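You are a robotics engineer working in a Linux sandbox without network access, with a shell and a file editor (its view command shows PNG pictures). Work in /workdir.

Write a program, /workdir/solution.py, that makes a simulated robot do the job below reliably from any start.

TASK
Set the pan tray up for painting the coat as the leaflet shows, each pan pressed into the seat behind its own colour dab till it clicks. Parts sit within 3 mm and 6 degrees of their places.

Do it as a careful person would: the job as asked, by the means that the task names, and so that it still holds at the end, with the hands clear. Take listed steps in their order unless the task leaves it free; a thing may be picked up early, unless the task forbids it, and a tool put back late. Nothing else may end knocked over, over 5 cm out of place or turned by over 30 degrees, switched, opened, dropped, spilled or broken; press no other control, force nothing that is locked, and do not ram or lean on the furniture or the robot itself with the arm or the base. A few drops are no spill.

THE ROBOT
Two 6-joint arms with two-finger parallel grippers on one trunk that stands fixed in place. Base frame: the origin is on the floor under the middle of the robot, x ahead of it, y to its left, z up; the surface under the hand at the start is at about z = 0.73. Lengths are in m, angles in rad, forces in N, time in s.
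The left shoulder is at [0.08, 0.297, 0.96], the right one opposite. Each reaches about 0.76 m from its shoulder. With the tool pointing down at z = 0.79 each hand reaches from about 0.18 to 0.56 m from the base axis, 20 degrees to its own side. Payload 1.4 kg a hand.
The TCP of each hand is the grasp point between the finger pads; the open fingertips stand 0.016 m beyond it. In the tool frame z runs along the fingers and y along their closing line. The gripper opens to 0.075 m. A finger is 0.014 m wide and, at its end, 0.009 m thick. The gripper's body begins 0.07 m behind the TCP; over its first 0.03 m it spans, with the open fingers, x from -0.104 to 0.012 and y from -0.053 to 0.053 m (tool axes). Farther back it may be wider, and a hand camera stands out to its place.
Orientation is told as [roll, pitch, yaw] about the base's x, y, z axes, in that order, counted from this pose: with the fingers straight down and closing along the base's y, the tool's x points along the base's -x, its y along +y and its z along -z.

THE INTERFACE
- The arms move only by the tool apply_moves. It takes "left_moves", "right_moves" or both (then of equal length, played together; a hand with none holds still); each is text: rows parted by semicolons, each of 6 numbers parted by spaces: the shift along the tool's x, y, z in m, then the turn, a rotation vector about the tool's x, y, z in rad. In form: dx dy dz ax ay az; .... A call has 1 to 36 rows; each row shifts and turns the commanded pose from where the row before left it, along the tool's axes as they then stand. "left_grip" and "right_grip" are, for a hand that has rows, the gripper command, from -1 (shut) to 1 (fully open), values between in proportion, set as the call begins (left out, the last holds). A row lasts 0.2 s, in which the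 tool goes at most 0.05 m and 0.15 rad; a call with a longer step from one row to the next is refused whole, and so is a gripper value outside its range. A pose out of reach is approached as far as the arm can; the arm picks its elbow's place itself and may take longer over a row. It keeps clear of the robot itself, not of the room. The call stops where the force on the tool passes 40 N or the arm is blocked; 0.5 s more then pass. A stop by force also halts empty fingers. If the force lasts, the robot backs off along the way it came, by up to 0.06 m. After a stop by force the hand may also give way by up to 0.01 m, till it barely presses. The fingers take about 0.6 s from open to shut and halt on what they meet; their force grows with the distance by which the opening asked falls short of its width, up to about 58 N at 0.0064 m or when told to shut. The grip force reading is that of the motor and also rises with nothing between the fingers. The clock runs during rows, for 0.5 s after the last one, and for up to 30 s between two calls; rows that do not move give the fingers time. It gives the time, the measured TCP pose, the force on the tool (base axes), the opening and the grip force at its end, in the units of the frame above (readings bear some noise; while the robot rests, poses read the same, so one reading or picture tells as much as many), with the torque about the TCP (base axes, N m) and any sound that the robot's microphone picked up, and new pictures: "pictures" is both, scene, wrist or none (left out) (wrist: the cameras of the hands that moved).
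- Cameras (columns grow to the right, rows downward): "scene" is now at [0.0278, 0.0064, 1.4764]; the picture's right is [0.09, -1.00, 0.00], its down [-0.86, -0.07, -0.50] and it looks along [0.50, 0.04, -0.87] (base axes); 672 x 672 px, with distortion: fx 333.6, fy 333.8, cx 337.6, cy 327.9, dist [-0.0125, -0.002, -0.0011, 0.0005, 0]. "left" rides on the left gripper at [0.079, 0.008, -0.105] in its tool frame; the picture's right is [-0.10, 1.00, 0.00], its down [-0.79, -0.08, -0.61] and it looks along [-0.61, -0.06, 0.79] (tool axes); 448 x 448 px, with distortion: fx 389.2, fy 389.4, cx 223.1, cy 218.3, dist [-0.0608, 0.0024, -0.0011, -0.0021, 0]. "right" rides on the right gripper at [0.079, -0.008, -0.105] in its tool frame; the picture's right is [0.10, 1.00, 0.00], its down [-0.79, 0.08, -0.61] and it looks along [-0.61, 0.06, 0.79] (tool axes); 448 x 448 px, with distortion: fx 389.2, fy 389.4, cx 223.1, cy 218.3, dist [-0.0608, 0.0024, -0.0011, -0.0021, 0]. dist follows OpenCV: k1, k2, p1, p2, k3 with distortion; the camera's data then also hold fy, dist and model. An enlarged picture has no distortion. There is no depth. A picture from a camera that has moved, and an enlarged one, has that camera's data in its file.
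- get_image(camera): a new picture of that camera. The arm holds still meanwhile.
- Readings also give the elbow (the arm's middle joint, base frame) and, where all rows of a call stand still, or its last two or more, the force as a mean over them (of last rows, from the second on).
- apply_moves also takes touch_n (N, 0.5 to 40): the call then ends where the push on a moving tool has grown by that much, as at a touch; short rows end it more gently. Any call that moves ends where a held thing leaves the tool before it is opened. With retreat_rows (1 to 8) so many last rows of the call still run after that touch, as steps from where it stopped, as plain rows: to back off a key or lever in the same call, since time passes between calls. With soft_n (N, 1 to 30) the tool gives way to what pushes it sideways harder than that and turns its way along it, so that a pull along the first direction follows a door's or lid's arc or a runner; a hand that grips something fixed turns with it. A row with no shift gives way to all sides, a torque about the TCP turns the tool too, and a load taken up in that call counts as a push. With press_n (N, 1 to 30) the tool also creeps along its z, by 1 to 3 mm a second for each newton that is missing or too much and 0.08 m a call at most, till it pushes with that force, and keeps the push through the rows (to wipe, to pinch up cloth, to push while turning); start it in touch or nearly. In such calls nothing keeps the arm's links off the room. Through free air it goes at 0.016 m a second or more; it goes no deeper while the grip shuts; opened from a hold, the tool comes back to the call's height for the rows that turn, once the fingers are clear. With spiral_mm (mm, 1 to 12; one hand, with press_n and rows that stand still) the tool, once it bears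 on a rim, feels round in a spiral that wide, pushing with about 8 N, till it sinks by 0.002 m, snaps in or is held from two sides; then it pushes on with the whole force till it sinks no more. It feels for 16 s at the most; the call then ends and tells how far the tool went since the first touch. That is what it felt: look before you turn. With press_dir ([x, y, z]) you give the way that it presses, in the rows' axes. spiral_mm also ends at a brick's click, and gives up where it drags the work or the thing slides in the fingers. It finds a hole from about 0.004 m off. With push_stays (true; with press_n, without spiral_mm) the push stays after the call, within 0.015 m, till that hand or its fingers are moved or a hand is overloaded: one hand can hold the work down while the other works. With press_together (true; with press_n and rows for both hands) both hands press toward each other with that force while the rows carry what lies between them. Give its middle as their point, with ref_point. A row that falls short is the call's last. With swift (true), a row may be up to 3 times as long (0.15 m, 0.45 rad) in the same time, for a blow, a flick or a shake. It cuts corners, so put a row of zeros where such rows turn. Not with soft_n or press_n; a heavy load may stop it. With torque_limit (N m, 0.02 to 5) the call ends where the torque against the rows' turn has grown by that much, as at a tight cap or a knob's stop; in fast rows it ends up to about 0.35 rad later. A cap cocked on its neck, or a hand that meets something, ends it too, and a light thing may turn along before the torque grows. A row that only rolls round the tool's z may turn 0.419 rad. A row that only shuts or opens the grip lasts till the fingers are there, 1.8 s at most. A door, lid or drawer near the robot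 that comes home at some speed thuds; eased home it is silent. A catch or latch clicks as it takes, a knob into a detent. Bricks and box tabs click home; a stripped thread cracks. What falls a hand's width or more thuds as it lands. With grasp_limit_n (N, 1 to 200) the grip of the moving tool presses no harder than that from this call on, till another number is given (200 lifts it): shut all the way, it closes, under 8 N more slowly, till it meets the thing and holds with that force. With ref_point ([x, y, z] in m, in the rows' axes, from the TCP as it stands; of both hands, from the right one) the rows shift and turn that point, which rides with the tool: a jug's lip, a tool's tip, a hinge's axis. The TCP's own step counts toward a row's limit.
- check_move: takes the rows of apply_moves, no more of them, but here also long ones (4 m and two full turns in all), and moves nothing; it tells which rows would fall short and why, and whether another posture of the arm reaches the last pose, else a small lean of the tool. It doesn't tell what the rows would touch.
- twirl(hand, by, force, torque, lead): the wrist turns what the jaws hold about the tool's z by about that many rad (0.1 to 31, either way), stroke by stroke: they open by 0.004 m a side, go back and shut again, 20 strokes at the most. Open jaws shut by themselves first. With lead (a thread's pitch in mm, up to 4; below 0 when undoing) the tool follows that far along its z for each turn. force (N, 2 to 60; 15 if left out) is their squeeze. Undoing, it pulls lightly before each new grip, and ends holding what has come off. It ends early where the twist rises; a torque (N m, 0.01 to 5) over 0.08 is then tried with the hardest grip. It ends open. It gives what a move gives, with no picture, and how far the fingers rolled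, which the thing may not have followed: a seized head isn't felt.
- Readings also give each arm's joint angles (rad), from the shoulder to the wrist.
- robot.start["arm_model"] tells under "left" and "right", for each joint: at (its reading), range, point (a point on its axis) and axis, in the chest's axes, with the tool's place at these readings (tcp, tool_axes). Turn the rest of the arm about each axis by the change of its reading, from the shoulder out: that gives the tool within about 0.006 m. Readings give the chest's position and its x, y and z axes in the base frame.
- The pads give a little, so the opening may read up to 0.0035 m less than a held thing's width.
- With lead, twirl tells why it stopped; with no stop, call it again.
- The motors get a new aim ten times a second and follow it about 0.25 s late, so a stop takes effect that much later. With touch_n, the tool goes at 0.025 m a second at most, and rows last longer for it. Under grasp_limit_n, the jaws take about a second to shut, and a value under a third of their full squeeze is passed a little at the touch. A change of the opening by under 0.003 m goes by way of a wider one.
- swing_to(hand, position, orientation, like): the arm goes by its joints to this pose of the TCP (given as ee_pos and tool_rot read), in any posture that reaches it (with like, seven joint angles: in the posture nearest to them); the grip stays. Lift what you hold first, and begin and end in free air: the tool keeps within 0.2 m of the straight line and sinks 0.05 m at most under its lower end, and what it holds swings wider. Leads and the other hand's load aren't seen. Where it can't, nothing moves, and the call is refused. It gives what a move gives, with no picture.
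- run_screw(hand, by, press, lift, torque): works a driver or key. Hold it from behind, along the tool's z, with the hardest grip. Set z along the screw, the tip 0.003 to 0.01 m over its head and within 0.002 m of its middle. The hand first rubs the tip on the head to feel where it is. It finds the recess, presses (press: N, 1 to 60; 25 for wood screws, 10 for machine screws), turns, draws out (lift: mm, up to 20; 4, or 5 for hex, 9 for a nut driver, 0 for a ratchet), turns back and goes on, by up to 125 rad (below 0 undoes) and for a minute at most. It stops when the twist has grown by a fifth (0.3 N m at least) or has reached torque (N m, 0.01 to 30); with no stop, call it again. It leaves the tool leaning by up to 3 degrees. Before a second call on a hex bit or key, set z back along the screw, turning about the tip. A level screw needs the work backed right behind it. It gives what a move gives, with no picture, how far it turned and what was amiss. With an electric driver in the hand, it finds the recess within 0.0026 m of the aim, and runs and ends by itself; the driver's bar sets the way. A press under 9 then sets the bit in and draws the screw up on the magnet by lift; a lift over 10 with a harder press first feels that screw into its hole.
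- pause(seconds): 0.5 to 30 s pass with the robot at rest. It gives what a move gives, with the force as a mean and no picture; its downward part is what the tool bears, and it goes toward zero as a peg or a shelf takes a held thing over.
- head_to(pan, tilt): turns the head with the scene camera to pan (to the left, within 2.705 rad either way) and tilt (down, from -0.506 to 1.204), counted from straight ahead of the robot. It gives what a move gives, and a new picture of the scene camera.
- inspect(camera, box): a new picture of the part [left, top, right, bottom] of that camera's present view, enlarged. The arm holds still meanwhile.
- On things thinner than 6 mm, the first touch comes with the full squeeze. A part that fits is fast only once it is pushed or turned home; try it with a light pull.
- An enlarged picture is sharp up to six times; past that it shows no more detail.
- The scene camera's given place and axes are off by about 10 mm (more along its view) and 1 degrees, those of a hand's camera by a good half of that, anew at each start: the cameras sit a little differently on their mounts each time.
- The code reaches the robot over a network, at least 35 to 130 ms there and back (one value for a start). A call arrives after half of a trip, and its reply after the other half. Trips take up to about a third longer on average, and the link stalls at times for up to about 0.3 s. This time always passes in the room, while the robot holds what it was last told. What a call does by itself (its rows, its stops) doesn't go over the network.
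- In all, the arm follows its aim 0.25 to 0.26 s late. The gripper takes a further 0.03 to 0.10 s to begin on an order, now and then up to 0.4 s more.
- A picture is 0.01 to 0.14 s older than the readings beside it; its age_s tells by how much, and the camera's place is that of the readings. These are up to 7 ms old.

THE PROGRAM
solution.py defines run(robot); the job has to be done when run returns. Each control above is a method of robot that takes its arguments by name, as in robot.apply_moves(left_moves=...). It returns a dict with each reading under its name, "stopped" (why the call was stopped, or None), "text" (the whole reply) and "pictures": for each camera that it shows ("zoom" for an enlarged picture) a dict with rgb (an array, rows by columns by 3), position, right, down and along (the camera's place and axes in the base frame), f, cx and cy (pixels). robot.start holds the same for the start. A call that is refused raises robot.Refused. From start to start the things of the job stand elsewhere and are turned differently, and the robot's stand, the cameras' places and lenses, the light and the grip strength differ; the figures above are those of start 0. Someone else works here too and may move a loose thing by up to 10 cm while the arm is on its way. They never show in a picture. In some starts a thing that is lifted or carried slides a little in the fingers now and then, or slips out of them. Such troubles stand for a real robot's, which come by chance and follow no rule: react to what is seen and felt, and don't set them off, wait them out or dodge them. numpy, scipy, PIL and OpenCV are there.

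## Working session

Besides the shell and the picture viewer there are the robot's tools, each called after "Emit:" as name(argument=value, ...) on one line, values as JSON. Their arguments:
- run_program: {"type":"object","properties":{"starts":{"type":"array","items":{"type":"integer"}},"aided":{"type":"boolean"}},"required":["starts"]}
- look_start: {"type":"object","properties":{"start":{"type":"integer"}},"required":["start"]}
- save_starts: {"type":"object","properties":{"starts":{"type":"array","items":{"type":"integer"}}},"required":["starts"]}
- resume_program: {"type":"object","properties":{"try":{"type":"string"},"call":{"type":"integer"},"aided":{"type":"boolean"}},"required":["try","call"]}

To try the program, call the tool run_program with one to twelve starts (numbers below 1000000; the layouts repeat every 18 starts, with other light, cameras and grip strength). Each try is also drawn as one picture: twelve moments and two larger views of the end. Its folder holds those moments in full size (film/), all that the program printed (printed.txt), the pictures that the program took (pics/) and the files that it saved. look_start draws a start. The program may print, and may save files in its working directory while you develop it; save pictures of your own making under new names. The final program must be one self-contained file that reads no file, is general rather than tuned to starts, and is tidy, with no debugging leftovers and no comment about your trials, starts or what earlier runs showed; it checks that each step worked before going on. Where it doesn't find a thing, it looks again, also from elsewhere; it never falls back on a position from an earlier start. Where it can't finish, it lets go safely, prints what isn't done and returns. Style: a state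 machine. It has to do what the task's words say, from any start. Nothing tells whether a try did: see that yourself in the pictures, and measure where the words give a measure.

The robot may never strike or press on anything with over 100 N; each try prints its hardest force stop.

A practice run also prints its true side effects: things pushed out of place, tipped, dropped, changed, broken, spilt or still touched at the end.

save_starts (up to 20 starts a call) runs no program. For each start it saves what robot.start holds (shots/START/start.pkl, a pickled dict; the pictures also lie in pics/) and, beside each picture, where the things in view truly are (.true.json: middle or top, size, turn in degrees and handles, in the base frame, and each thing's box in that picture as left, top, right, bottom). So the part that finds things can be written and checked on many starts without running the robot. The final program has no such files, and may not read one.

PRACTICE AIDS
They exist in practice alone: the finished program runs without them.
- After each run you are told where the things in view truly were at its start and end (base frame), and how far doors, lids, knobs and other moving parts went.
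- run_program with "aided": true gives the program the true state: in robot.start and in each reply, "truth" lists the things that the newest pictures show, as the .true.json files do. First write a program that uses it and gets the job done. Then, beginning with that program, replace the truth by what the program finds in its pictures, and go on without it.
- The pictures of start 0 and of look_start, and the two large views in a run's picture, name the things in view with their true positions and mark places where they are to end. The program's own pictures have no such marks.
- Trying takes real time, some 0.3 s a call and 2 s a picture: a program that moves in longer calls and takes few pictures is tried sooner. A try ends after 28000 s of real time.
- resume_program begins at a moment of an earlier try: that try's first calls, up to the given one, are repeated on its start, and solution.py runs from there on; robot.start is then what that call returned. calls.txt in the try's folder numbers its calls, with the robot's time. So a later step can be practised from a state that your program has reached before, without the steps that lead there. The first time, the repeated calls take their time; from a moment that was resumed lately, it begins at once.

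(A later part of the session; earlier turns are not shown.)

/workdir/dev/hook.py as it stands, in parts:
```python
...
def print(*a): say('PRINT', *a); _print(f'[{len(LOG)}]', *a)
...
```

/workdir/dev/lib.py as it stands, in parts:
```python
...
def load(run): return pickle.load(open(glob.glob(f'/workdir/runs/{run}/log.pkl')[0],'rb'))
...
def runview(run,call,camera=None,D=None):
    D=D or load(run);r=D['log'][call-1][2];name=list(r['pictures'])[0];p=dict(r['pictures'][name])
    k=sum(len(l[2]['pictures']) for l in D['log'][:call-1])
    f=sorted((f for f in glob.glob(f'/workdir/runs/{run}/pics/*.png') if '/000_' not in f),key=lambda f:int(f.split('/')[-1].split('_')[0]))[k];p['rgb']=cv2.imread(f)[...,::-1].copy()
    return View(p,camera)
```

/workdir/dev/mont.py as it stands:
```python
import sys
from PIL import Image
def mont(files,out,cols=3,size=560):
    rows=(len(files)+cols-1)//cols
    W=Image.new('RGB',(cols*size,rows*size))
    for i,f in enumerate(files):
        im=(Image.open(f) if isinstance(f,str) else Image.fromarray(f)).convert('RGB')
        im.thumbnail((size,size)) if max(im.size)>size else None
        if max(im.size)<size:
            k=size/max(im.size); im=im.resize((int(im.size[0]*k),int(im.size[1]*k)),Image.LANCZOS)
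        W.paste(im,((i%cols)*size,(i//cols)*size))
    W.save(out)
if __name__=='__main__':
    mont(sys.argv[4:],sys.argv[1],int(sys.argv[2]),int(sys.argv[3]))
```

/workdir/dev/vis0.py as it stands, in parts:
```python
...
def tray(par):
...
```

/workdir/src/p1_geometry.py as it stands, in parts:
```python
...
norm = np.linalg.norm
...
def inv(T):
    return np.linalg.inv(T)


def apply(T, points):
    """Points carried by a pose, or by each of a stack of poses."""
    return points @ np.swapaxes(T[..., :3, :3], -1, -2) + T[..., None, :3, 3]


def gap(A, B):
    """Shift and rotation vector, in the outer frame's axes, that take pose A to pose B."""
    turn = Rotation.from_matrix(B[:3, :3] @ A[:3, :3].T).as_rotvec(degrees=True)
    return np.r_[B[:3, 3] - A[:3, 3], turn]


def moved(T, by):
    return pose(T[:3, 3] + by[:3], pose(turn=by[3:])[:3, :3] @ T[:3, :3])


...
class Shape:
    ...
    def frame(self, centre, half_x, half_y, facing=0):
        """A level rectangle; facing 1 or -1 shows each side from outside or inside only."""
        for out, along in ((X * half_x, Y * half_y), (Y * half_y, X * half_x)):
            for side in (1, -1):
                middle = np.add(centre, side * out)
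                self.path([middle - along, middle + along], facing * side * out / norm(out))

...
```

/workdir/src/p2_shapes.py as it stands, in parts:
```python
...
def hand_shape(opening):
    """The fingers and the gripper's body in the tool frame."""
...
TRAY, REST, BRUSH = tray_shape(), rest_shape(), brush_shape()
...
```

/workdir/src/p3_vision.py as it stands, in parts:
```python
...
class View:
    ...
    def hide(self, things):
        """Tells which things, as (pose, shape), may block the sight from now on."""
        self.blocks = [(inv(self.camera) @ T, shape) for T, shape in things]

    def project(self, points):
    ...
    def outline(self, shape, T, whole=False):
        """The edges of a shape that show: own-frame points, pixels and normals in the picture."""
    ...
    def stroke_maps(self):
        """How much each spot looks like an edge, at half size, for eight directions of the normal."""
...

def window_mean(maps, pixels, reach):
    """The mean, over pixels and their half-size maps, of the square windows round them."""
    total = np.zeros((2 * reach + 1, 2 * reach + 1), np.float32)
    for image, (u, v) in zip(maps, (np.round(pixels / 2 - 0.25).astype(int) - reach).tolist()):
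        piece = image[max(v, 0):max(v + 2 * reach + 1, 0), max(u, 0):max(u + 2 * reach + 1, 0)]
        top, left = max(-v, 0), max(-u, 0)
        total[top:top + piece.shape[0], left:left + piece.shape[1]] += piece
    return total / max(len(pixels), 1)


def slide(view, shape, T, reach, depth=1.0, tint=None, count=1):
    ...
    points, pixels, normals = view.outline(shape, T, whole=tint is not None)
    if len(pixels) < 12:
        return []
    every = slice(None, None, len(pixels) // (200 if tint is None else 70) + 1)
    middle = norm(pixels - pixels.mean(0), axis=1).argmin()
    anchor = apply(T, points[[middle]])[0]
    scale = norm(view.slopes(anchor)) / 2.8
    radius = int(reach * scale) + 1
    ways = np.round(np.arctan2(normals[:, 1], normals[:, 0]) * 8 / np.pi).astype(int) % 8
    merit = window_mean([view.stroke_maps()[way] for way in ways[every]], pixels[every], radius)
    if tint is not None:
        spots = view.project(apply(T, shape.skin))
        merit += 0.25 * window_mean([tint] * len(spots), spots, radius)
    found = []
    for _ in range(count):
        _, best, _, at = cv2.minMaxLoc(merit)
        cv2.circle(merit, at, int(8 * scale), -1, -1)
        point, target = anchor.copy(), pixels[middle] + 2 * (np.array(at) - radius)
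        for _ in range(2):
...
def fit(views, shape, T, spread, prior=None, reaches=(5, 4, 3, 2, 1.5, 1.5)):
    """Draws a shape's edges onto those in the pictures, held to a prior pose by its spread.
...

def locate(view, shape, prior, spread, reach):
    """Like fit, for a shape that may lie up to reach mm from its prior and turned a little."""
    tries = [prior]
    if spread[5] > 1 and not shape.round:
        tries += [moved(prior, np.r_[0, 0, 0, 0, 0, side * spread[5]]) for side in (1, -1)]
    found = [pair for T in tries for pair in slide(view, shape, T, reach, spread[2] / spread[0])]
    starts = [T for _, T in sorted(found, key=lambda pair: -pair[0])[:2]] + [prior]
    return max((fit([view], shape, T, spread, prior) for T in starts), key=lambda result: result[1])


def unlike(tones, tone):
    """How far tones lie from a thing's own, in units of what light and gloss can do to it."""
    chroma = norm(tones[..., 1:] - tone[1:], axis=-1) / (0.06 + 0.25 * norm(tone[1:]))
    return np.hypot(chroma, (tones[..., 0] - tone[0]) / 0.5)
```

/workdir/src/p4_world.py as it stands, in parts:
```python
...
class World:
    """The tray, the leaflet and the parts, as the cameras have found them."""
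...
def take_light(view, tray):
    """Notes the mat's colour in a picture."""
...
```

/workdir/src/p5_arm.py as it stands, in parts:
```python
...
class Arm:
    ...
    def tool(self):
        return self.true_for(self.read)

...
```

```bash
cd /workdir; cut -c1-210 runs/014_start0/trace.txt | sed 's/ t0\]/]/; s/  */ /g' | head -150
```

```text
[5 t7.0] start tray [456.34 32.24] missing []
[5 t7.0] choose
[7 t31.5] bearing 0.63 d [ 4.73 -4. -0.79 -0.64 1.75 -1.82] err [ 9.7 -3.6 -2.1 -0.6 1.8 -1.8] 
[7 t31.5] mount [ 6.28 -4.66 -2.12]
[7 t31.5] choose
[10 t44.6] bearing 0.59 d [ 6.73 -2.7 3.41 0.91 0.43 1.01] err [ 8. -4.5 3.1 0.9 0.4 1. ] 
[10 t44.6] mount [-0.92 2.09 1.38]
[10 t44.6] == pan 1 of the back row at [473. 336. 745.] tilt 0: left c3.3 w34/48 lean 0 slack 40,23 
[12 t50.1] spot 0.89 sd [0.06 0.26 0.5 0.61 0.56 0.33] d [-2.8 6.4 -1.8 -1.1 -2. -0. ] err [-0.8 4.9 0.5 -0.2 -1.6 1. ]
[15 t53.1] spot 0.87 sd [0.09 0.26 0.42 0.46 0.58 0.42] d [-0.1 0.6 0.7 -0.4 -0.2 -0. ] err [-1.4 6.6 0.9 -0.6 -1.8 1. ]
[22 t61.3] feel 0.72 w 32.7 sd [0.14 0.29 0.4 0.52 0.76 0.59] grip-plan [-0.19 -0.28 -1. 0.08 -0.67 -0.21]
[25 t74.0] feel 0.72 w 32.7 sd [0.14 0.29 0.41 0.51 0.73 0.56] grip-plan [-0.03 -0.48 -1.24 0.05 -1.18 0.01]
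[25 t74.0] bearing 0.89 d [-0.92 4.02 -4.84 -1.74 -1. 0.89] err [ 3.5 6. -0.8 -1. -0.9 1.9] off [ -2.08 -4.95 -18.34 1.91 1.92 -1.01]
[27 t76.3] feel 0.72 w 32.7 sd [0.15 0.28 0.4 0.52 0.78 0.58] grip-plan [ 0.09 -0.46 -1.47 0.17 -1.35 0.11]
[27 t76.3] bearing 0.85 d [ 0.01 -0.02 -0.13 -0.22 0.04 0.21] err [ 3.8 6.7 -0.7 -1.3 -0.8 2.1] off [-0.24 -0.73 -7.12 1.01 -0.14 0.17]
[34 t84.8] MOVE {} F [0.5, 0.3, 1.2] w 0.0327 heard: snap
[34 t84.8] sink 7 miss [-0.01 -0.15 -1.17 0.6 -0.07 -0.04] lead [ 0.8 -0.2 -3.2 0.2 -0.3 0.5] Fz 1.2
[34 t84.8] pressed: off [-0.01 -0.01 1.17 -0.6 0.07 0.04] clicked True offers 0
[42 t93.1] bearing 0.84 d [-0.3 -0.68 -0.81 0.06 -0.02 -0.14] err [ 3.4 5.8 -1.6 -1.2 -0.8 2. ] 
[42 t93.1] check 0.96 off [-0.09 -0.19 1.38 1.21 0.2 -0.32] home True
[42 t93.1] == pan 2 of the back row at [324. 219. 745.] tilt 0: left c4.3 w34/48 lean 10 slack 39,26 
[44 t97.4] spot 0.90 sd [0.1 0.33 0.46 0.5 0.78 0.46] d [-1.4 -4.9 1. 0.7 -0.3 -0. ] err [ 1.7 -3.7 0.7 0.1 -0.9 1.6]
[47 t100.4] spot 0.88 sd [0.08 0.31 0.34 0.39 0.52 0.43] d [ 0. 0.4 0.4 0.2 -0.1 -0. ] err [ 1.4 -3.9 1. 0.3 -1. 1.6]
[52 t106.1] feel 0.76 w 32.5 sd [0.16 0.37 0.36 0.42 0.69 0.68] grip-plan [ 0.55 -0.31 0.12 0.04 -0.35 -0.45]
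[54 t110.6] feel 0.65 w 32.5 sd [0.15 0.36 0.37 0.44 0.68 0.68] grip-plan [ 0.84 -0.31 0.07 -0.11 -0.87 -0.7 ]
[54 t110.6] bearing 0.85 d [-0.43 1.02 0.97 0.25 0.16 -0. ] err [ 3.4 6. -0.6 -0.9 -0.7 2. ] off [ -3.76 -0.76 -23.15 1.32 0.16 -0.33]
[56 t112.9] feel 0.63 w 32.5 sd [0.15 0.36 0.45 0.5 0.71 0.63] grip-plan [ 1.09 -0.31 0.02 -0.54 -0.71 -0.46]
[56 t112.9] bearing 0.85 d [ 0.19 -0.14 0.24 -0.03 -0.03 0.02] err [ 3.5 5.9 -0.4 -1. -0.7 2. ] off [ -0.59 -1.04 -10.16 -0.31 0.65 0.02]
[68 t126.7] MOVE {} F [-4.7, 3.5, 7.9] w 0.0325 heard: snap
[68 t126.7] sink 12 miss [0.1 0.75 1.45 0.13 0.15 0.08] lead [ -2.1 -3.6 -19.2 -1.3 1. -0.4] Fz 7.9
[69 t127.9] pressed: off [-0.29 -1.35 -2.62 -0.54 0.08 -0.12] clicked True offers 0
[76 t135.0] bearing 0.84 d [-0.26 0.19 -0.63 0.05 0.04 0.01] err [ 3.4 6. -1.1 -0.9 -0.7 2. ] 
[76 t135.0] check 0.89 off [-0.12 -0.15 0.78 -3.8 -0.44 0.24] home True
[76 t135.0] == pan 4 of the back row at [398. 335. 745.] tilt 0: left c6.1 w24/38 lean 20 slack 43,32 
[78 t142.2] spot 0.95 sd [0.43 0.05 0.43 0.43 0.37 0.23] d [-0.3 -0.1 1.3 -0.6 -0. -0. ] err [ 1.7 1.5 2.1 -0.6 -0.9 1.5]
[81 t145.3] spot 0.90 sd [0.4 0.05 0.31 0.37 0.32 0.23] d [-0.1 1.1 0.3 -0.4 -0.1 -0. ] err [ 1.4 3.8 2.4 -1.1 -1. 1.5]
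[87 t151.5] feel 0.66 w 22.8 sd [0.43 0.16 0.31 0.53 0.32 0.59] grip-plan [ 0.18 -0.28 -0.32 -0.27 0.16 -0.16]
[89 t157.0] feel 0.67 w 22.8 sd [0.45 0.16 0.31 0.58 0.32 0.58] grip-plan [-0.05 -0.18 -0.58 -0.47 0.92 -0.09]
[89 t157.0] bearing 0.61 d [-0.36 1.96 -0.24 -0.31 -0.75 0.08] err [ 4.6 -0.5 2.2 0.4 -0.5 1.2] off [ -2.37 -2.93 -22.22 -0.14 0.2 -0.07]
[91 t159.2] feel 0.69 w 22.8 sd [0.46 0.16 0.31 0.57 0.33 0.62] grip-plan [ 0.09 -0.21 -0.6 -0.53 1.35 -0.12]
[91 t159.2] bearing 0.58 d [-0.16 0.25 -0.76 0.07 -0.05 0.18] err [ 4.3 -0.5 1.5 0.5 -0.5 1.3] off [-0.24 -0.34 -9.06 -0.05 -0. -0.33]
[97 t166.3] MOVE {} F [1.1, 0.2, 3.1] w 0.0228 heard: snap
[97 t166.3] sink 6 miss [-0.77 0.08 0.46 0.27 0.12 0.01] lead [ 0.9 -0.4 -3.3 -0.4 0. -0.4] Fz 3.1
[97 t166.3] pressed: off [ 0.8 -0.16 -0.44 -0.27 -0.12 -0.01] clicked True offers 0
[105 t174.2] bearing 0.62 d [-1.2 -1.25 -0.11 0.13 -0.77 0.41] err [ 0.8 -2.3 1.1 0.6 -1.3 1.8] 
[105 t174.2] check 0.93 off [ 0.45 0.14 -0.93 -1.62 1.56 -0.66] home True
[105 t174.2] == pan 1 of the front row at [467. 202. 745.] tilt 0: left c2.7 w24/38 lean 0 slack 37,34 
[107 t178.3] spot 0.95 sd [0.25 0.13 0.5 0.46 0.52 0.24] d [-0.2 0.3 -1.3 -1.1 -0.3 -0. ] err [ 3.2 4. 0.1 -1.2 -0.8 1.6]
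[110 t181.3] spot 0.93 sd [0.23 0.12 0.39 0.39 0.41 0.22] d [-0.1 0.1 -0. -0.3 -0. 0. ] err [ 3. 5. 0.1 -1.5 -0.8 1.6]
[120 t192.1] feel 0.85 w 22.5 sd [0.25 0.21 0.37 0.55 0.45 0.59] grip-plan [-1.24 -0.2 -1.38 -0.13 -0.35 -0.36]
[122 t194.7] feel 0.78 w 22.5 sd [0.31 0.17 0.41 0.63 0.44 0.63] grip-plan [-1.51 -0.25 -1.21 -0.03 -0.08 -0.49]
[122 t194.7] bearing 0.89 d [-0.1 2.76 -1.67 -0.18 -1.04 0.93] err [ 1.3 5.3 0.3 -0.7 -1.5 2.3] off [ -1.96 -2.12 -19.51 0.25 1.28 -0.51]
[125 t197.9] feel 0.70 w 22.5 sd [0.3 0.17 0.41 0.61 0.48 0.63] grip-plan [-1.5 -0.24 -1.19 -0.14 -0.68 -0.48]
[125 t197.9] bearing 0.89 d [ 0.74 0.08 -0.56 -0.01 -0.4 0.09] err [ 0.9 5.4 0. -0.7 -1.9 2.4] off [-0.6 -0.24 -9.18 -0.26 0.84 -0.17]
[132 t206.1] MOVE {} F [1.5, -0.2, 3.2] w 0.0225 heard: snap
[132 t206.1] sink 7 miss [ 0.37 0.17 -0.4 -0.08 -0.04 -0.12] lead [-1.5 1.2 -6.5 0.2 -0. -0.2] Fz 3.2
[133 t207.2] pressed: off [ 0.5 -0.73 0.13 0.03 -0.25 -0.1 ] clicked True offers 0
[140 t214.4] bearing 0.91 d [-0.5 -1.02 -0.45 0.05 -0.04 -0.02] err [ 0.3 4.2 -0.4 -0.7 -1.9 2.4] 
[140 t214.4] check 0.87 off [ 0.96 0.6 1.58 0.18 -2.67 0.45] home True
[141 t220.8] == front dipper at [ 475. -218. 753.] tilt 0: right c1.2 w38/52 lean 0 slack 42,32 
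[143 t225.9] spot 0.70 sd [0.08 0.19 0.43 0.32 0.32 5.98] d [ 3.1 6.4 -5.2 -0.6 0.4 0. ] err [13.8 4.5 -7.7 -1.2 2.1 -1.8]
[146 t228.6] spot 0.67 sd [0.08 0.22 0.4 0.29 0.32 2. ] d [-0.2 0.9 0.3 -0.3 0. 0. ] err [13.6 6.1 -7.7 -1.5 2.1 -1.8]
[152 t235.2] feel 0.56 w 37.4 sd [0.12 0.36 0.37 0.41 0.45 1. ] grip-plan [ 0.17 -0.28 1.2 0.51 0.27 -0. ]
[154 t238.4] feel 0.76 w 37.4 sd [0.19 0.22 0.3 0.33 0.36 1. ] grip-plan [-0.19 -0.09 1.58 0.73 2.78 0.01]
[154 t238.4] bearing 0.43 d [0. 0. 0. 0. 0. 0.] err [13.6 6. -7.6 -1.4 2.1 -1.8] off [ -3.11 -2.05 -25.6 1.69 1.67 -0. ]
[154 t238.4] PRINT front dipper: the hand's camera does not make out the tray
[156 t243.8] recover
[157 t243.8] feel 0.71 w 37.4 sd [0.13 0.39 0.37 0.36 0.41 1. ] grip-plan [-0.19 -0.06 1.5 0.94 2.99 0.01]
[167 t255.0] sink 8 miss [ 0.83 0.28 -2.19 -0.06 -0.25 -0.16] lead [ -5.8 -1.5 -13.1 -0.1 1.1 0.4] Fz 6.0
[174 t262.0] check 0.69 off [-12.26 151.29 11.93 -0.26 -0.1 0. ] home False
[174 t262.0] == front dipper at [ 477. -217. 753.] tilt 0: right c1.2 w38/52 lean 0 slack 42,32 
[176 t264.8] spot 0.73 sd [0.08 0.24 0.45 0.35 0.34 6. ] d [ 0. -0.3 0.7 0.1 -0. 0. ] err [13.5 5.6 -6.9 -1.4 2.1 -1.8]
[179 t267.5] spot 0.68 sd [0.09 0.25 0.42 0.32 0.34 2. ] d [ 0.4 -1.7 1.6 0.3 0.3 0. ] err [14.8 3.1 -5.2 -1.1 2.3 -1.8]
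[184 t273.6] feel 0.38 w 37.5 sd [0.15 0.38 0.4 0.46 0.5 1. ] grip-plan [-0.68 -0.26 -0.8 0.1 1. 0. ]
[186 t276.6] feel 0.75 w 37.5 sd [0.2 0.23 0.29 0.32 0.37 1. ] grip-plan [-1.22 0.18 -1.6 -0.18 2.05 0. ]
[186 t276.6] bearing 0.54 d [0. 0. 0. 0. 0. 0.] err [14.7 3. -5.1 -1.1 2.3 -1.8] off [ -1.38 -0.23 -27.63 0.68 1.07 -0. ]
[186 t276.6] PRINT front dipper: the hand's camera does not make out the tray
[188 t282.1] recover
[189 t282.1] feel 0.71 w 37.5 sd [0.12 0.37 0.35 0.35 0.41 1. ] grip-plan [-1.2 0.15 -1.73 -0.11 2.07 0. ]
[198 t292.2] sink 7 miss [-0.21 -0.28 0.21 -0.07 -0.27 -0.28] lead [ 0.6 -0.7 -13.2 -0.1 0.4 0.6] Fz 6.1
[205 t299.4] check 0.66 off [-11.1 151.89 9.5 -0.36 -0.61 0. ] home False
[205 t299.4] == front dipper at [ 476. -218. 753.] tilt 0: right c1.2 w38/52 lean 0 slack 42,32 
[207 t301.8] spot 0.74 sd [0.08 0.23 0.41 0.33 0.32 5.99] d [ 0.2 0.4 -1.4 -0.3 -0.2 -0. ] err [14.3 4.4 -6.8 -1.4 2.1 -1.8]
[210 t304.6] spot 0.68 sd [0.1 0.25 0.4 0.31 0.35 2. ] d [ 0.4 -2.4 2.1 0.4 0.3 0. ] err [15.5 0.7 -4.4 -1. 2.4 -1.8]
[216 t311.9] feel 0.38 w 37.4 sd [0.15 0.38 0.41 0.45 0.46 1. ] grip-plan [-1.39 -0.02 0.58 0.07 0.66 -0. ]
[218 t315.0] feel 0.72 w 37.4 sd [0.26 0.27 0.36 0.3 0.4 1. ] grip-plan [-2.12 0.25 -0.19 0.54 1.29 -0. ]
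[218 t315.0] bearing 0.83 d [-1.7 -3.3 -0.42 1.88 0.74 0.11] err [15.8 -8.2 -3.4 0.9 3.2 -1.7] off [ 0.44 1.21 -24.78 -1.82 0.28 -0. ]
[221 t318.6] feel 0.73 w 37.4 sd [0.27 0.27 0.35 0.31 0.38 1. ] grip-plan [-1.97 0.28 -0.35 0.57 1.47 -0. ]
[221 t318.6] bearing 0.85 d [ 0.64 -0.84 -0.07 0. 0.03 -0.05] err [16.6 -9. -3.5 0.9 3.2 -1.7] off [-0.48 1.28 -9.91 -0.2 -0.01 0. ]
[235 t334.6] sink 14 miss [ 0.28 0.37 -0.23 -0.04 -0.18 -0.19] lead [ -1.8 1.3 -20.9 0.5 0.8 -0.1] Fz 7.6
[236 t336.1] pressed: off [-1.04 -0.14 -1.24 0.1 0.29 -0. ] clicked False offers 0
[244 t344.2] bearing 0.86 d [-0.05 0.73 -0.71 -0.03 -0.04 0.03] err [16.4 -8.2 -4.2 0.9 3.2 -1.7] 
[244 t344.2] check 0.68 off [-0.82 0.06 -1.13 1.42 1.14 0. ] home True
[244 t344.2] == mixing dish at [ 543. -161. 747.] tilt 0: right c3.1 w52/66 lean 0 slack 21,42 
[246 t353.0] spot 0.90 sd [0.12 0.19 0.35 0.45 0.55 5.92] d [1.2 6. 4.4 2.4 0.6 0. ] err [12.9 -4.5 0.1 1.8 2.4 -1.8]
[248 t355.1] spot 0.83 sd [0.11 0.16 0.26 0.34 0.37 2. ] d [-0. -0.8 -0.6 0.3 0. 0. ] err [13. -6.2 -0.7 2.1 2.5 -1.8]
[254 t361.8] feel 0.56 w 49.6 sd [0.11 0.19 0.29 0.48 0.42 1. ] grip-plan [ 0.26 0.14 0.87 -1.68 0.75 0. ]
[257 t374.3] feel 0.66 w 49.6 sd [0.12 0.18 0.29 0.31 0.39 1. ] grip-plan [ 1.07 0.97 0.64 -1.55 -0.38 0.02]
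[257 t374.3] bearing 0.90 d [-0.24 -2.09 1.16 -0.09 0.19 0.1 ] err [16.5 -8.6 -3.1 0.5 3.2 -1.6] off [ -1.91 3.44 -25.24 -1.18 0.29 0. ]
[260 t377.7] feel 0.70 w 49.6 sd [0.12 0.17 0.29 0.32 0.4 1. ] grip-plan [ 1.07 0.86 0.49 -1.11 -0.48 0.02]
[260 t377.7] bearing 0.88 d [ 0.25 -0.26 0.05 0.07 0.01 -0.12] err [16.8 -9.1 -3. 0.6 3.2 -1.7] off [ 0.06 0.19 -9.91 -0.54 0.1 0. ]
[274 t393.8] sink 14 miss [ 1.4 0.49 -0.3 -0.12 -0.7 0.08] lead [ -7.6 -4.3 -20.2 0.2 2.7 -0.3] Fz 8.8
[275 t395.4] pressed: off [-1.93 -1.18 -1.49 0.33 0.77 0. ] clicked False offers 0
[283 t403.2] bearing 0.89 d [-0.6 1.52 -1. -0.04 -0.06 0.24] err [15.8 -7.5 -4.1 0.5 3.2 -1.5] 
[283 t403.2] check 0.75 off [-1.83 0.34 -1.89 3.02 4.27 0. ] home False
[283 t403.2] PRINT mixing dish: it does not sit where it was put
[287 t409.0] recover
[290 t414.5] survey tray [456.34 32.24] missing []
[290 t414.5] == mixing dish at [397. -66. 763.] tilt 2: right c3.0 w52/66 lean 2 slack 44,42 
[292 t426.6] spot 0.64 sd [0.1 0.19 0.41 0.45 0.62 5.95] d [-0.7 -1.4 1.5 1.3 -0.1 -0. ] err [ 14.8 -12.8 -1.6 1.8 3.1 -1.4]
[295 t429.6] spot 0.55 sd [0.11 0.2 0.36 0.39 0.45 2. ] d [-0.5 0.9 1.4 -0.3 -0.3 -0. ] err [ 13.4 -10.8 -0.6 1.5 2.7 -1.5]
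[300 t435.4] feel 0.49 w 49.7 sd [0.14 0.19 0.3 0.41 0.44 1. ] grip-plan [-0.61 0.15 -0.69 0.14 -1.24 0. ]
[302 t437.3] feel 0.48 w 49.7 sd [0.13 0.2 0.31 0.45 0.45 1. ] grip-plan [-0.79 0.19 -0.78 -0.06 -1.91 -0. ]
[302 t437.3] bearing 0.89 d [ 1.96 -0.98 -1.95 -1.02 0.42 -0.34] err [16.9 -8.8 -3.3 0.5 3.2 -1.8] off [ -2.03 2.14 -22.07 -0.14 -0.71 -0. ]
[305 t440.4] feel 0.49 w 49.7 sd [0.14 0.2 0.32 0.41 0.46 1. ] grip-plan [-0.83 0.35 -0.64 -0.63 -1.9 -0.01]
[305 t440.4] bearing 0.88 d [-0.4 0.18 0.12 -0.07 0.05 0.15] err [16.5 -8.5 -3.2 0.5 3.2 -1.7] off [ 0.35 -0.94 -10.43 0.15 -0.64 0. ]
[319 t456.5] sink 14 miss [ 0.34 -0.69 -1.3 -0.24 -0.1 0.1 ] lead [ -1.2 0.5 -20.6 1. 0.6 0.1] Fz 9.5
[320 t458.0] pressed: off [-0.27 0.06 -0.53 0.49 0.47 0. ] clicked False offers 0
[328 t465.9] bearing 0.90 d [-0.18 0.01 -0.11 -0. -0.04 -0.02] err [16.2 -8.4 -3.3 0.5 3.2 -1.7] 
[328 t465.9] check 0.83 off [-0.67 -0.08 0.48 1.41 0.7 0. ] home True
[329 t472.5] == brush rest at [286. -41. 750.] tilt 1: left c1.1 w8/22 lean 1 slack 22,41 
[331 t478.9] spot 0.62 sd [0.57 0.49 1.23 0.62 0.67 0.2 ] d [ 2.7 -4.6 -1.6 1.1 2. -0. ] err [12.5 -8.6 -0.4 1.3 1.4 1.4]
[333 t480.8] spot 0.55 sd [0.43 0.36 0.88 0.47 0.48 0.21] d [0.2 0.4 0. 1. 0.8 0. ] err [ 15.1 -11.1 -0.4 2.3 2.2 1.4]
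[338 t486.1] feel 0.77 w 6.9 sd [0.3 0.27 0.5 0.45 0.46 0.43] grip-plan [-0.17 -0.51 0.53 0.88 0.27 -0.58]
[340 t489.8] feel 0.78 w 6.9 sd [0.36 0.2 0.49 0.4 0.5 0.49] grip-plan [-0.4 -0.45 0.81 0.77 0.18 -0.66]
[340 t489.8] bearing 0.89 d [-1.04 0.8 -3.49 -1.77 -1.36 0.73] err [ 1.5 3.5 -0.1 -1.2 -1.3 2. ] off [ -2.34 2.97 -19.93 1.64 1.95 -0.73]
[342 t492.0] feel 0.85 w 6.9 sd [0.36 0.16 0.49 0.35 0.5 0.42] grip-plan [-0.58 -0.52 1.09 0.8 -0.04 -0.66]
[342 t492.0] bearing 0.88 d [ 0.21 -0.43 -0.21 0.01 -0.11 0.07] err [ 1.5 2.9 -0.2 -1.1 -1.4 2. ] off [ -0.79 1.34 -11.33 0.41 0.02 0.03]
[357 t508.9] sink 15 miss [ 0.26 0.08 -1.67 -0.12 -0.08 0.03] lead [ -0.3 0.7 -21.3 0.5 -0.1 -0. ] Fz 9.9
[358 t510.4] pressed: off [-0.24 -0.36 0.88 0.06 -0.04 -0.03] clicked False offers 0
[365 t517.3] bearing 0.91 d [-0.27 0.22 -0.62 0.05 -0.01 -0.01] err [ 1.5 2.6 -0.6 -1. -1.3 2. ] 
[365 t517.3] check 0.88 off [-1.4 -0.03 2.76 0.63 1.31 -0.1 ] home False
[365 t517.3] PRINT brush rest: it does not sit where it was put
[369 t523.0] recover
[372 t528.3] survey tray [456.34 32.24] missing []
[372 t528.3] == brush rest at [389. 83. 767.] tilt 1: left c0.9 w8/22 lean 1 slack 39,41 
[374 t545.9] spot 0.80 sd [0.6 0.09 1.1 0.36 0.69 0.19] d [-2.8 -0.4 4.4 -0.6 -0.8 0. ] err [-2.8 3.1 4.8 -1.3 -1.9 1.9]
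[379 t551.1] spot 0.80 sd [0.33 0.06 0.57 0.3 0.4 0.16] d [-0.8 -0.4 1.9 -0.1 0.1 0. ] err [-3.1 2.9 6.3 -1.4 -1.8 1.9]
[384 t556.4] feel 0.79 w 6.8 sd [0.36 0.21 0.49 0.44 0.53 0.51] grip-plan [-0.72 -0.45 -0.8 0.28 -0.3 -0.34]
[386 t558.2] feel 0.86 w 6.8 sd [0.36 0.18 0.51 0.37 0.57 0.47] grip-plan [-0.97 -0.48 -0.54 0.32 -0.62 -0.47]
[386 t558.2] bearing 0.66 d [ 3.83 1.07 -5.06 -0.4 -0.32 -0.33] err [-0.2 4.9 1.5 -1.8 -2.1 1.6] off [ -5.23 0.84 -19.99 0.61 1.15 0.35]
[390 t562.5] feel 0.81 w 6.8 sd [0.34 0.2 0.48 0.41 0.54 0.49] grip-plan [-1.2 -0.47 -0.33 0.23 -0.97 -0.58]
[390 t562.5] bearing 0.90 d [ 0.22 0.4 -1.23 0.56 0.81 0.52] err [ 2.4 4.1 -0.4 -1.2 -1.3 2.1] off [-1.07 -1.34 -8.44 -0.72 -0.3 -0.64]
[405 t579.3] sink 15 miss [ 0.82 -1.02 -2.49 -0.18 -0.06 0.04] lead [ -6.9 0.4 -21.8 0.2 1. -0.3] Fz 10.8
[406 t580.8] pressed: off [-1.99 0.15 1.67 0.19 0.23 -0.21] clicked False offers 0
[413 t587.6] bearing 0.91 d [ 0.3 0.25 -0.39 0.14 -0.16 0.14] err [ 2.2 4.1 -0.7 -1. -1.5 2.2] 
[413 t587.6] check 0.89 off [-2.65 0.48 4.02 0.51 2.32 -0.48] home False
[413 t587.6] PRINT brush rest: it does not sit where it was put
[417 t593.5] recover
[420 t598.8] survey tray [456.34 32.24] missing []
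```

```bash
cd /workdir; cat > dev/data.py <<'E'
from lib import *
_c={}
def loadc(run):
    if run not in _c: _c[run]=load(run)
    return _c[run]
def worldof(D,s):
    w=World(D['tray'],D['leaflet'],D['tones'][:10])
    for p,T,h in zip(w.parts,s['Ts'],s['homes']): p.T=T;p.home=h
    return w
def cases(pattern,name):
    "yields (run, snap before, snap after, view factory, world)"
    for d in sorted(glob.glob('/workdir/runs/'+pattern)):
        run=d.split('/')[-1]
        try: D=loadc(run)
        except Exception: continue
        S=D['snap']
        for i,s in enumerate(S):
            if s['name']=='in '+name:
                a=next(t for t in S[i:] if t['name']==name)
                yield run,s,a,D
def viewof(run,s,a,D,but=None,tool=None,held=True):
    w=worldof(D,s);tool=s['tool'] if tool is None else tool
    v=runview(run,a['pic'],tool@a['mount'],D)
    th=[(tool,hand_shape(s['width']))]+[(p.T,p.shape) for i,p in enumerate(w.parts) if p.T is not None and i!=but]
    if s['grip'] is not None and but!=s['part']: th.append((tool@s['grip'],w.parts[s['part']].shape))
    v.hide(th);take_light(v,w.mat)
    return v,w
E
cd runs; python3 ../dev/mont.py /tmp/a.png 3 600 014_start12/ov_0007_tray.jpg 014_start0/ov_0154_tray.jpg 014_start0/ov_0089_tray.jpg 014_start2/ov_0010_tray.jpg 014_start0/ov_0656_tray.jpg 014_start6/ov_0839_tray.jpg
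```

```text
(no output)
```

View /tmp/a.png

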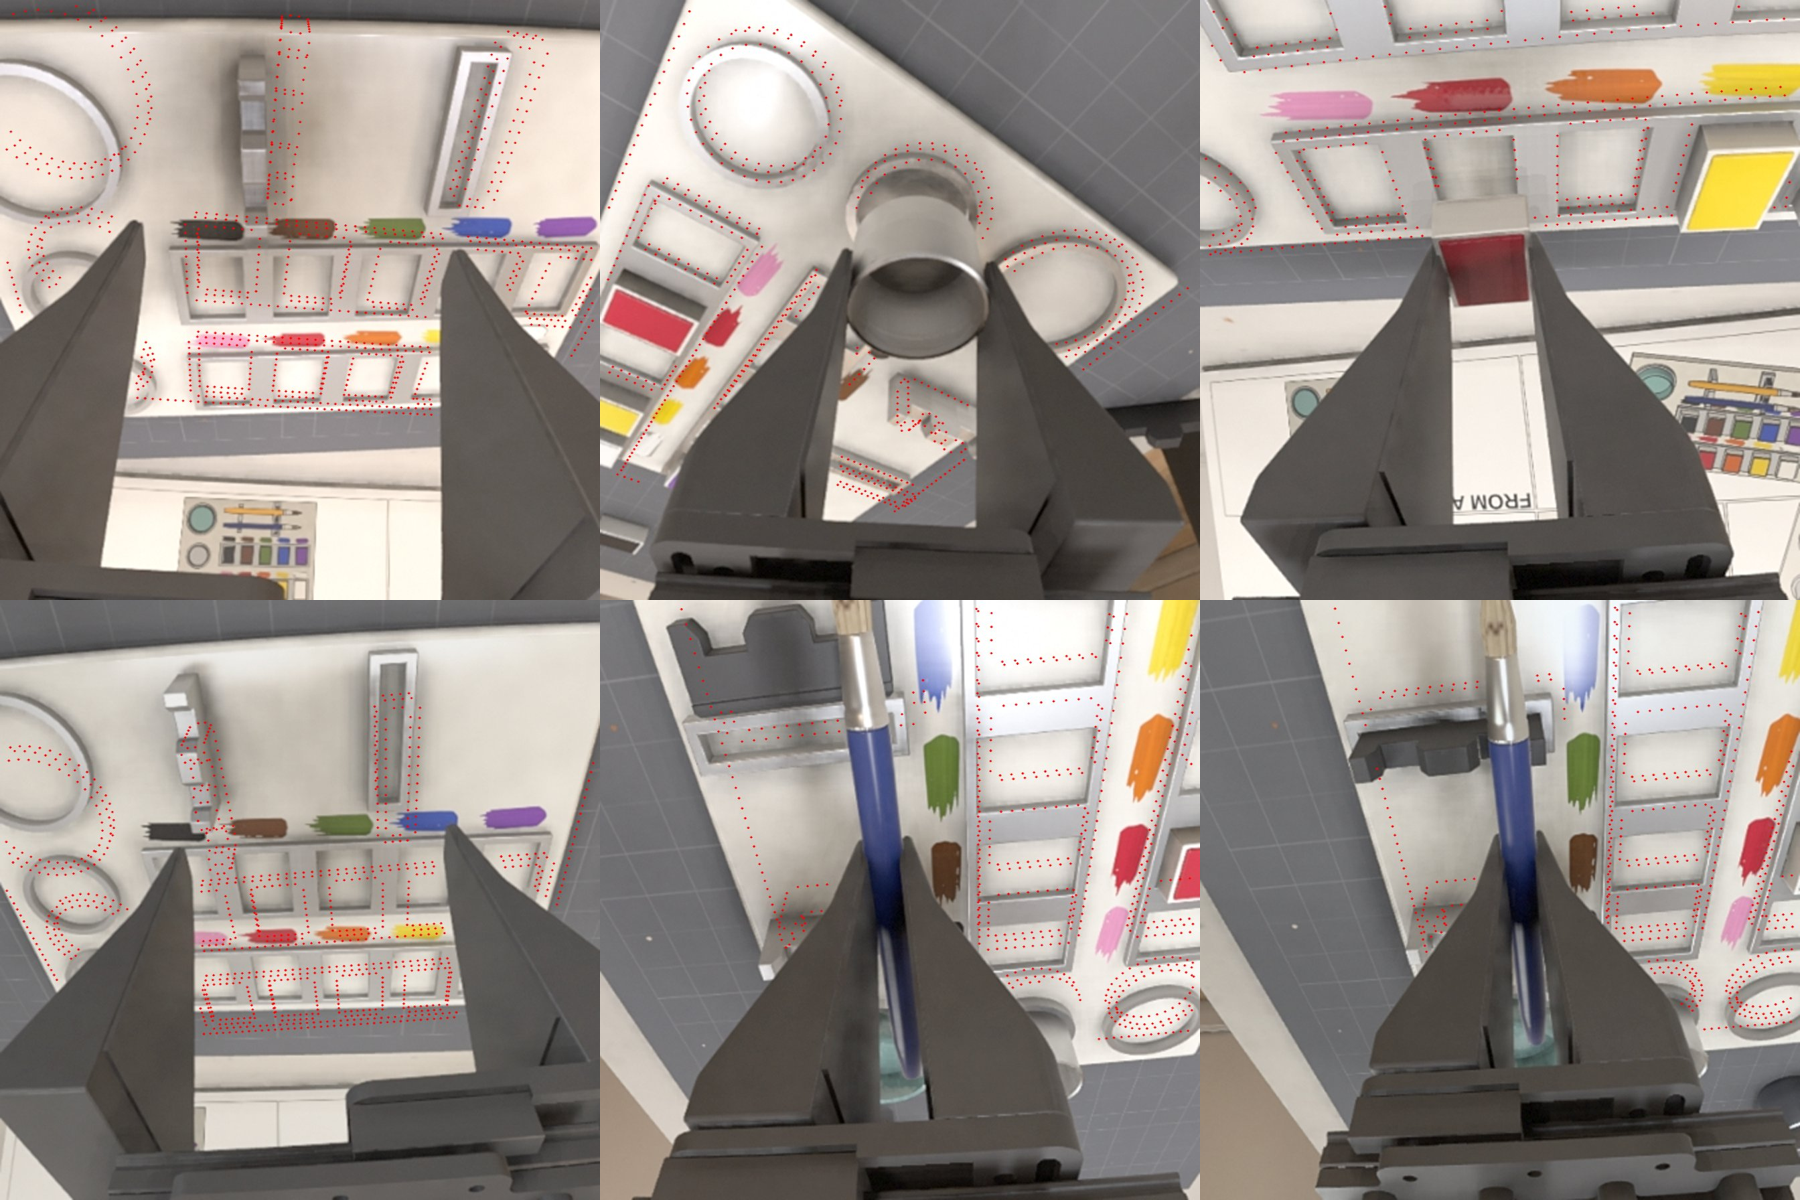

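```bash
cd /workdir; python3 - <<'E'
f='src/p3_vision.py'
s=open(f).read()
a=s.index('def locate(');b=s.index('def unlike(')
s=s[:a]+'''def locate(view, shape, prior, spread, frame=np.eye(3), enough=1.0):
    """Like fit, for a shape that may lie some way off: a swarm of poses closes in on the edges.

    The spread counts along the axes of frame; a plain fit that is borne out well enough will do.
    """
    wide = np.r_[norm(frame * spread[:3], axis=1), norm(frame * spread[3:], axis=1)]
    results = [fit([view], shape, prior, wide)]
    points, _, normals = view.outline(shape, prior)
    if results[0][1] >= enough or len(points) < 12:
        return results[0]
    every = slice(None, None, len(points) // 110 + 1)
    points, ways = points[every], directions(normals[every])
    middle = apply(prior, points.mean(0)[None])[0]
    random = np.random.default_rng(0)
    swarm = np.zeros((1, 6))
    for count, scatter, blur, kept in ((6000, 1.0, 2.0, 100), (30, 0.3, 1.2, 60), (30, 0.12, 0.6, 30), (30, 0.05, 0.3, 200)):
        swarm = (swarm[:, None] + scatter * random.standard_normal((len(swarm), count, 6))).reshape(-1, 6)
        steps = (swarm * spread).reshape(-1, 2, 3) @ frame.T
        poses = np.tile(np.eye(4), (len(swarm), 1, 1))
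        poses[:, :3, :3] = Rotation.from_rotvec(steps[:, 1], degrees=True).as_matrix()
        poses[:, :3, 3] = middle + steps[:, 0] - poses[:, :3, :3] @ middle
        poses = poses @ prior
        maps = np.array([cv2.GaussianBlur(strokes, (0, 0), blur) for strokes in view.stroke_maps()])
        u, v = np.moveaxis((view.project(apply(poses, points)) / 2 + 0.25).clip(0, view.size / 2 - 1).astype(int), -1, 0)
        merit = maps[ways, v, u].mean(1)
        best = np.argsort(-(merit - 0.004 * merit.max() * (swarm ** 2).sum(1)))[:kept]
        swarm, poses = swarm[best], poses[best]
    starts = []
    for T in poses:
        if len(starts) < 3 and all(norm(gap(T, other)) > 3 for other in starts):
            starts.append(T)
    results += [fit([view], shape, T, wide, prior) for T in starts]
    return max(results, key=lambda result: result[1])


'''+s[b:]
s=s.replace('''    ways = np.round(np.arctan2(normals[:, 1], normals[:, 0]) * 8 / np.pi).astype(int) % 8
    merit = window_mean([view.stroke_maps()[way] for way in ways[every]], pixels[every], radius)
''','''    merit = window_mean([view.stroke_maps()[way] for way in directions(normals[every])], pixels[every], radius)
''')
s=s.replace('''def window_mean(''','''def directions(normals):
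    """Which of the eight stroke maps suits each normal."""
    return np.round(np.arctan2(normals[:, 1], normals[:, 0]) * 8 / np.pi).astype(int) % 8


def window_mean(''')
open(f,'w').write(s)
E
cat > dev/t7.py <<'E'
from data import *
rng=np.random.default_rng(0);n=0;t0=time.time();bad=0;tot=0;sups=[]
for run,s,a,D in cases(sys.argv[1],'take_bearing'):
    if '12' in run and s['call']>20: continue
    n+=1
    if n%int(sys.argv[2]): continue
    v,w=viewof(run,s,a,D)
    sp=np.array((10,10,6,1.7,1.7,1.7))
    T,sup,_=locate(v,TRAY,w.tray,sp);res=[(T,sup)]
    tool=w.tray@inv(T)@s['tool']
    for k in range(2):
        t2=moved(tool,rng.uniform(-1,1,6)*(16,16,9,2.7,2.7,2.7))
        v2,_=viewof(run,s,a,D,tool=t2);T2,sup2,_=locate(v2,TRAY,w.tray,sp)
        res.append((w.tray@inv(T2)@t2,sup2))
    res[0]=(tool,sup);best=max(res,key=lambda r:r[1]);sups.append(best[1])
    errs=[norm(gap(best[0],r[0])[:3]) for r in res];tot+=3;bad+=sum(e>1 for e in errs)
    if max(errs)>1 or best[1]<0.75: print(run,a['pic'],'d',gap(s['tool'],best[0]).round(1),np.round([r[1] for r in res],2),np.round(errs,1),flush=True)
print(bad,tot,'t',(time.time()-t0)/tot,np.percentile(sups,[0,5,25,50,100]))
E
cd dev; export OMP_NUM_THREADS=1; (python3 t7.py '014_start[02]' 2 & python3 t7.py '014_start[16]*' 2; wait)
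```

```text
014_start12 17 d [-14.3   6.   -4.1   2.8  -2.7  -4.6] [0.68 0.93 0.92] [3.3 0.  0.1]
014_start0 140 d [-0.5 -0.9 -0.3  0.   0.1 -0. ] [0.91 0.82 0.75] [0.  1.2 0.2]
014_start6 161 d [-4.2 -1.   0.9  0.6 -1.8  0.4] [0.97 0.89 0.66] [0.  0.2 4.8]
014_start6 176 d [-0.3 -0.  -0.4 -0.2  0.6  0. ] [0.91 0.83 0.9 ] [0.  1.8 0.2]
014_start6 312 d [ 0.8 -0.4 -0.4 -0.1 -0.1 -0. ] [0.79 0.77 0.8 ] [0.1 1.3 0. ]
014_start0 830 d [  4.    4.7 -20.3   0.2   0.2  -0.2] [0.69 0.93 0.94] [1.  0.1 0. ]
014_start2 147 d [ 0.   2.5  0.7 -0.4  0.5  0.2] [0.84 0.88 0.83] [1.3 0.  1.4]
014_start2 160 d [ 0.  -2.1 -1.6  0.3  1.  -0. ] [0.84 0.77 0.64] [0.  0.4 2.8]
5 126 t 1.3316105187885345 [0.75 0.84 0.87 0.89 0.94]
4 132 t 1.3080545194221265 [0.8  0.8  0.87 0.89 0.97]
```

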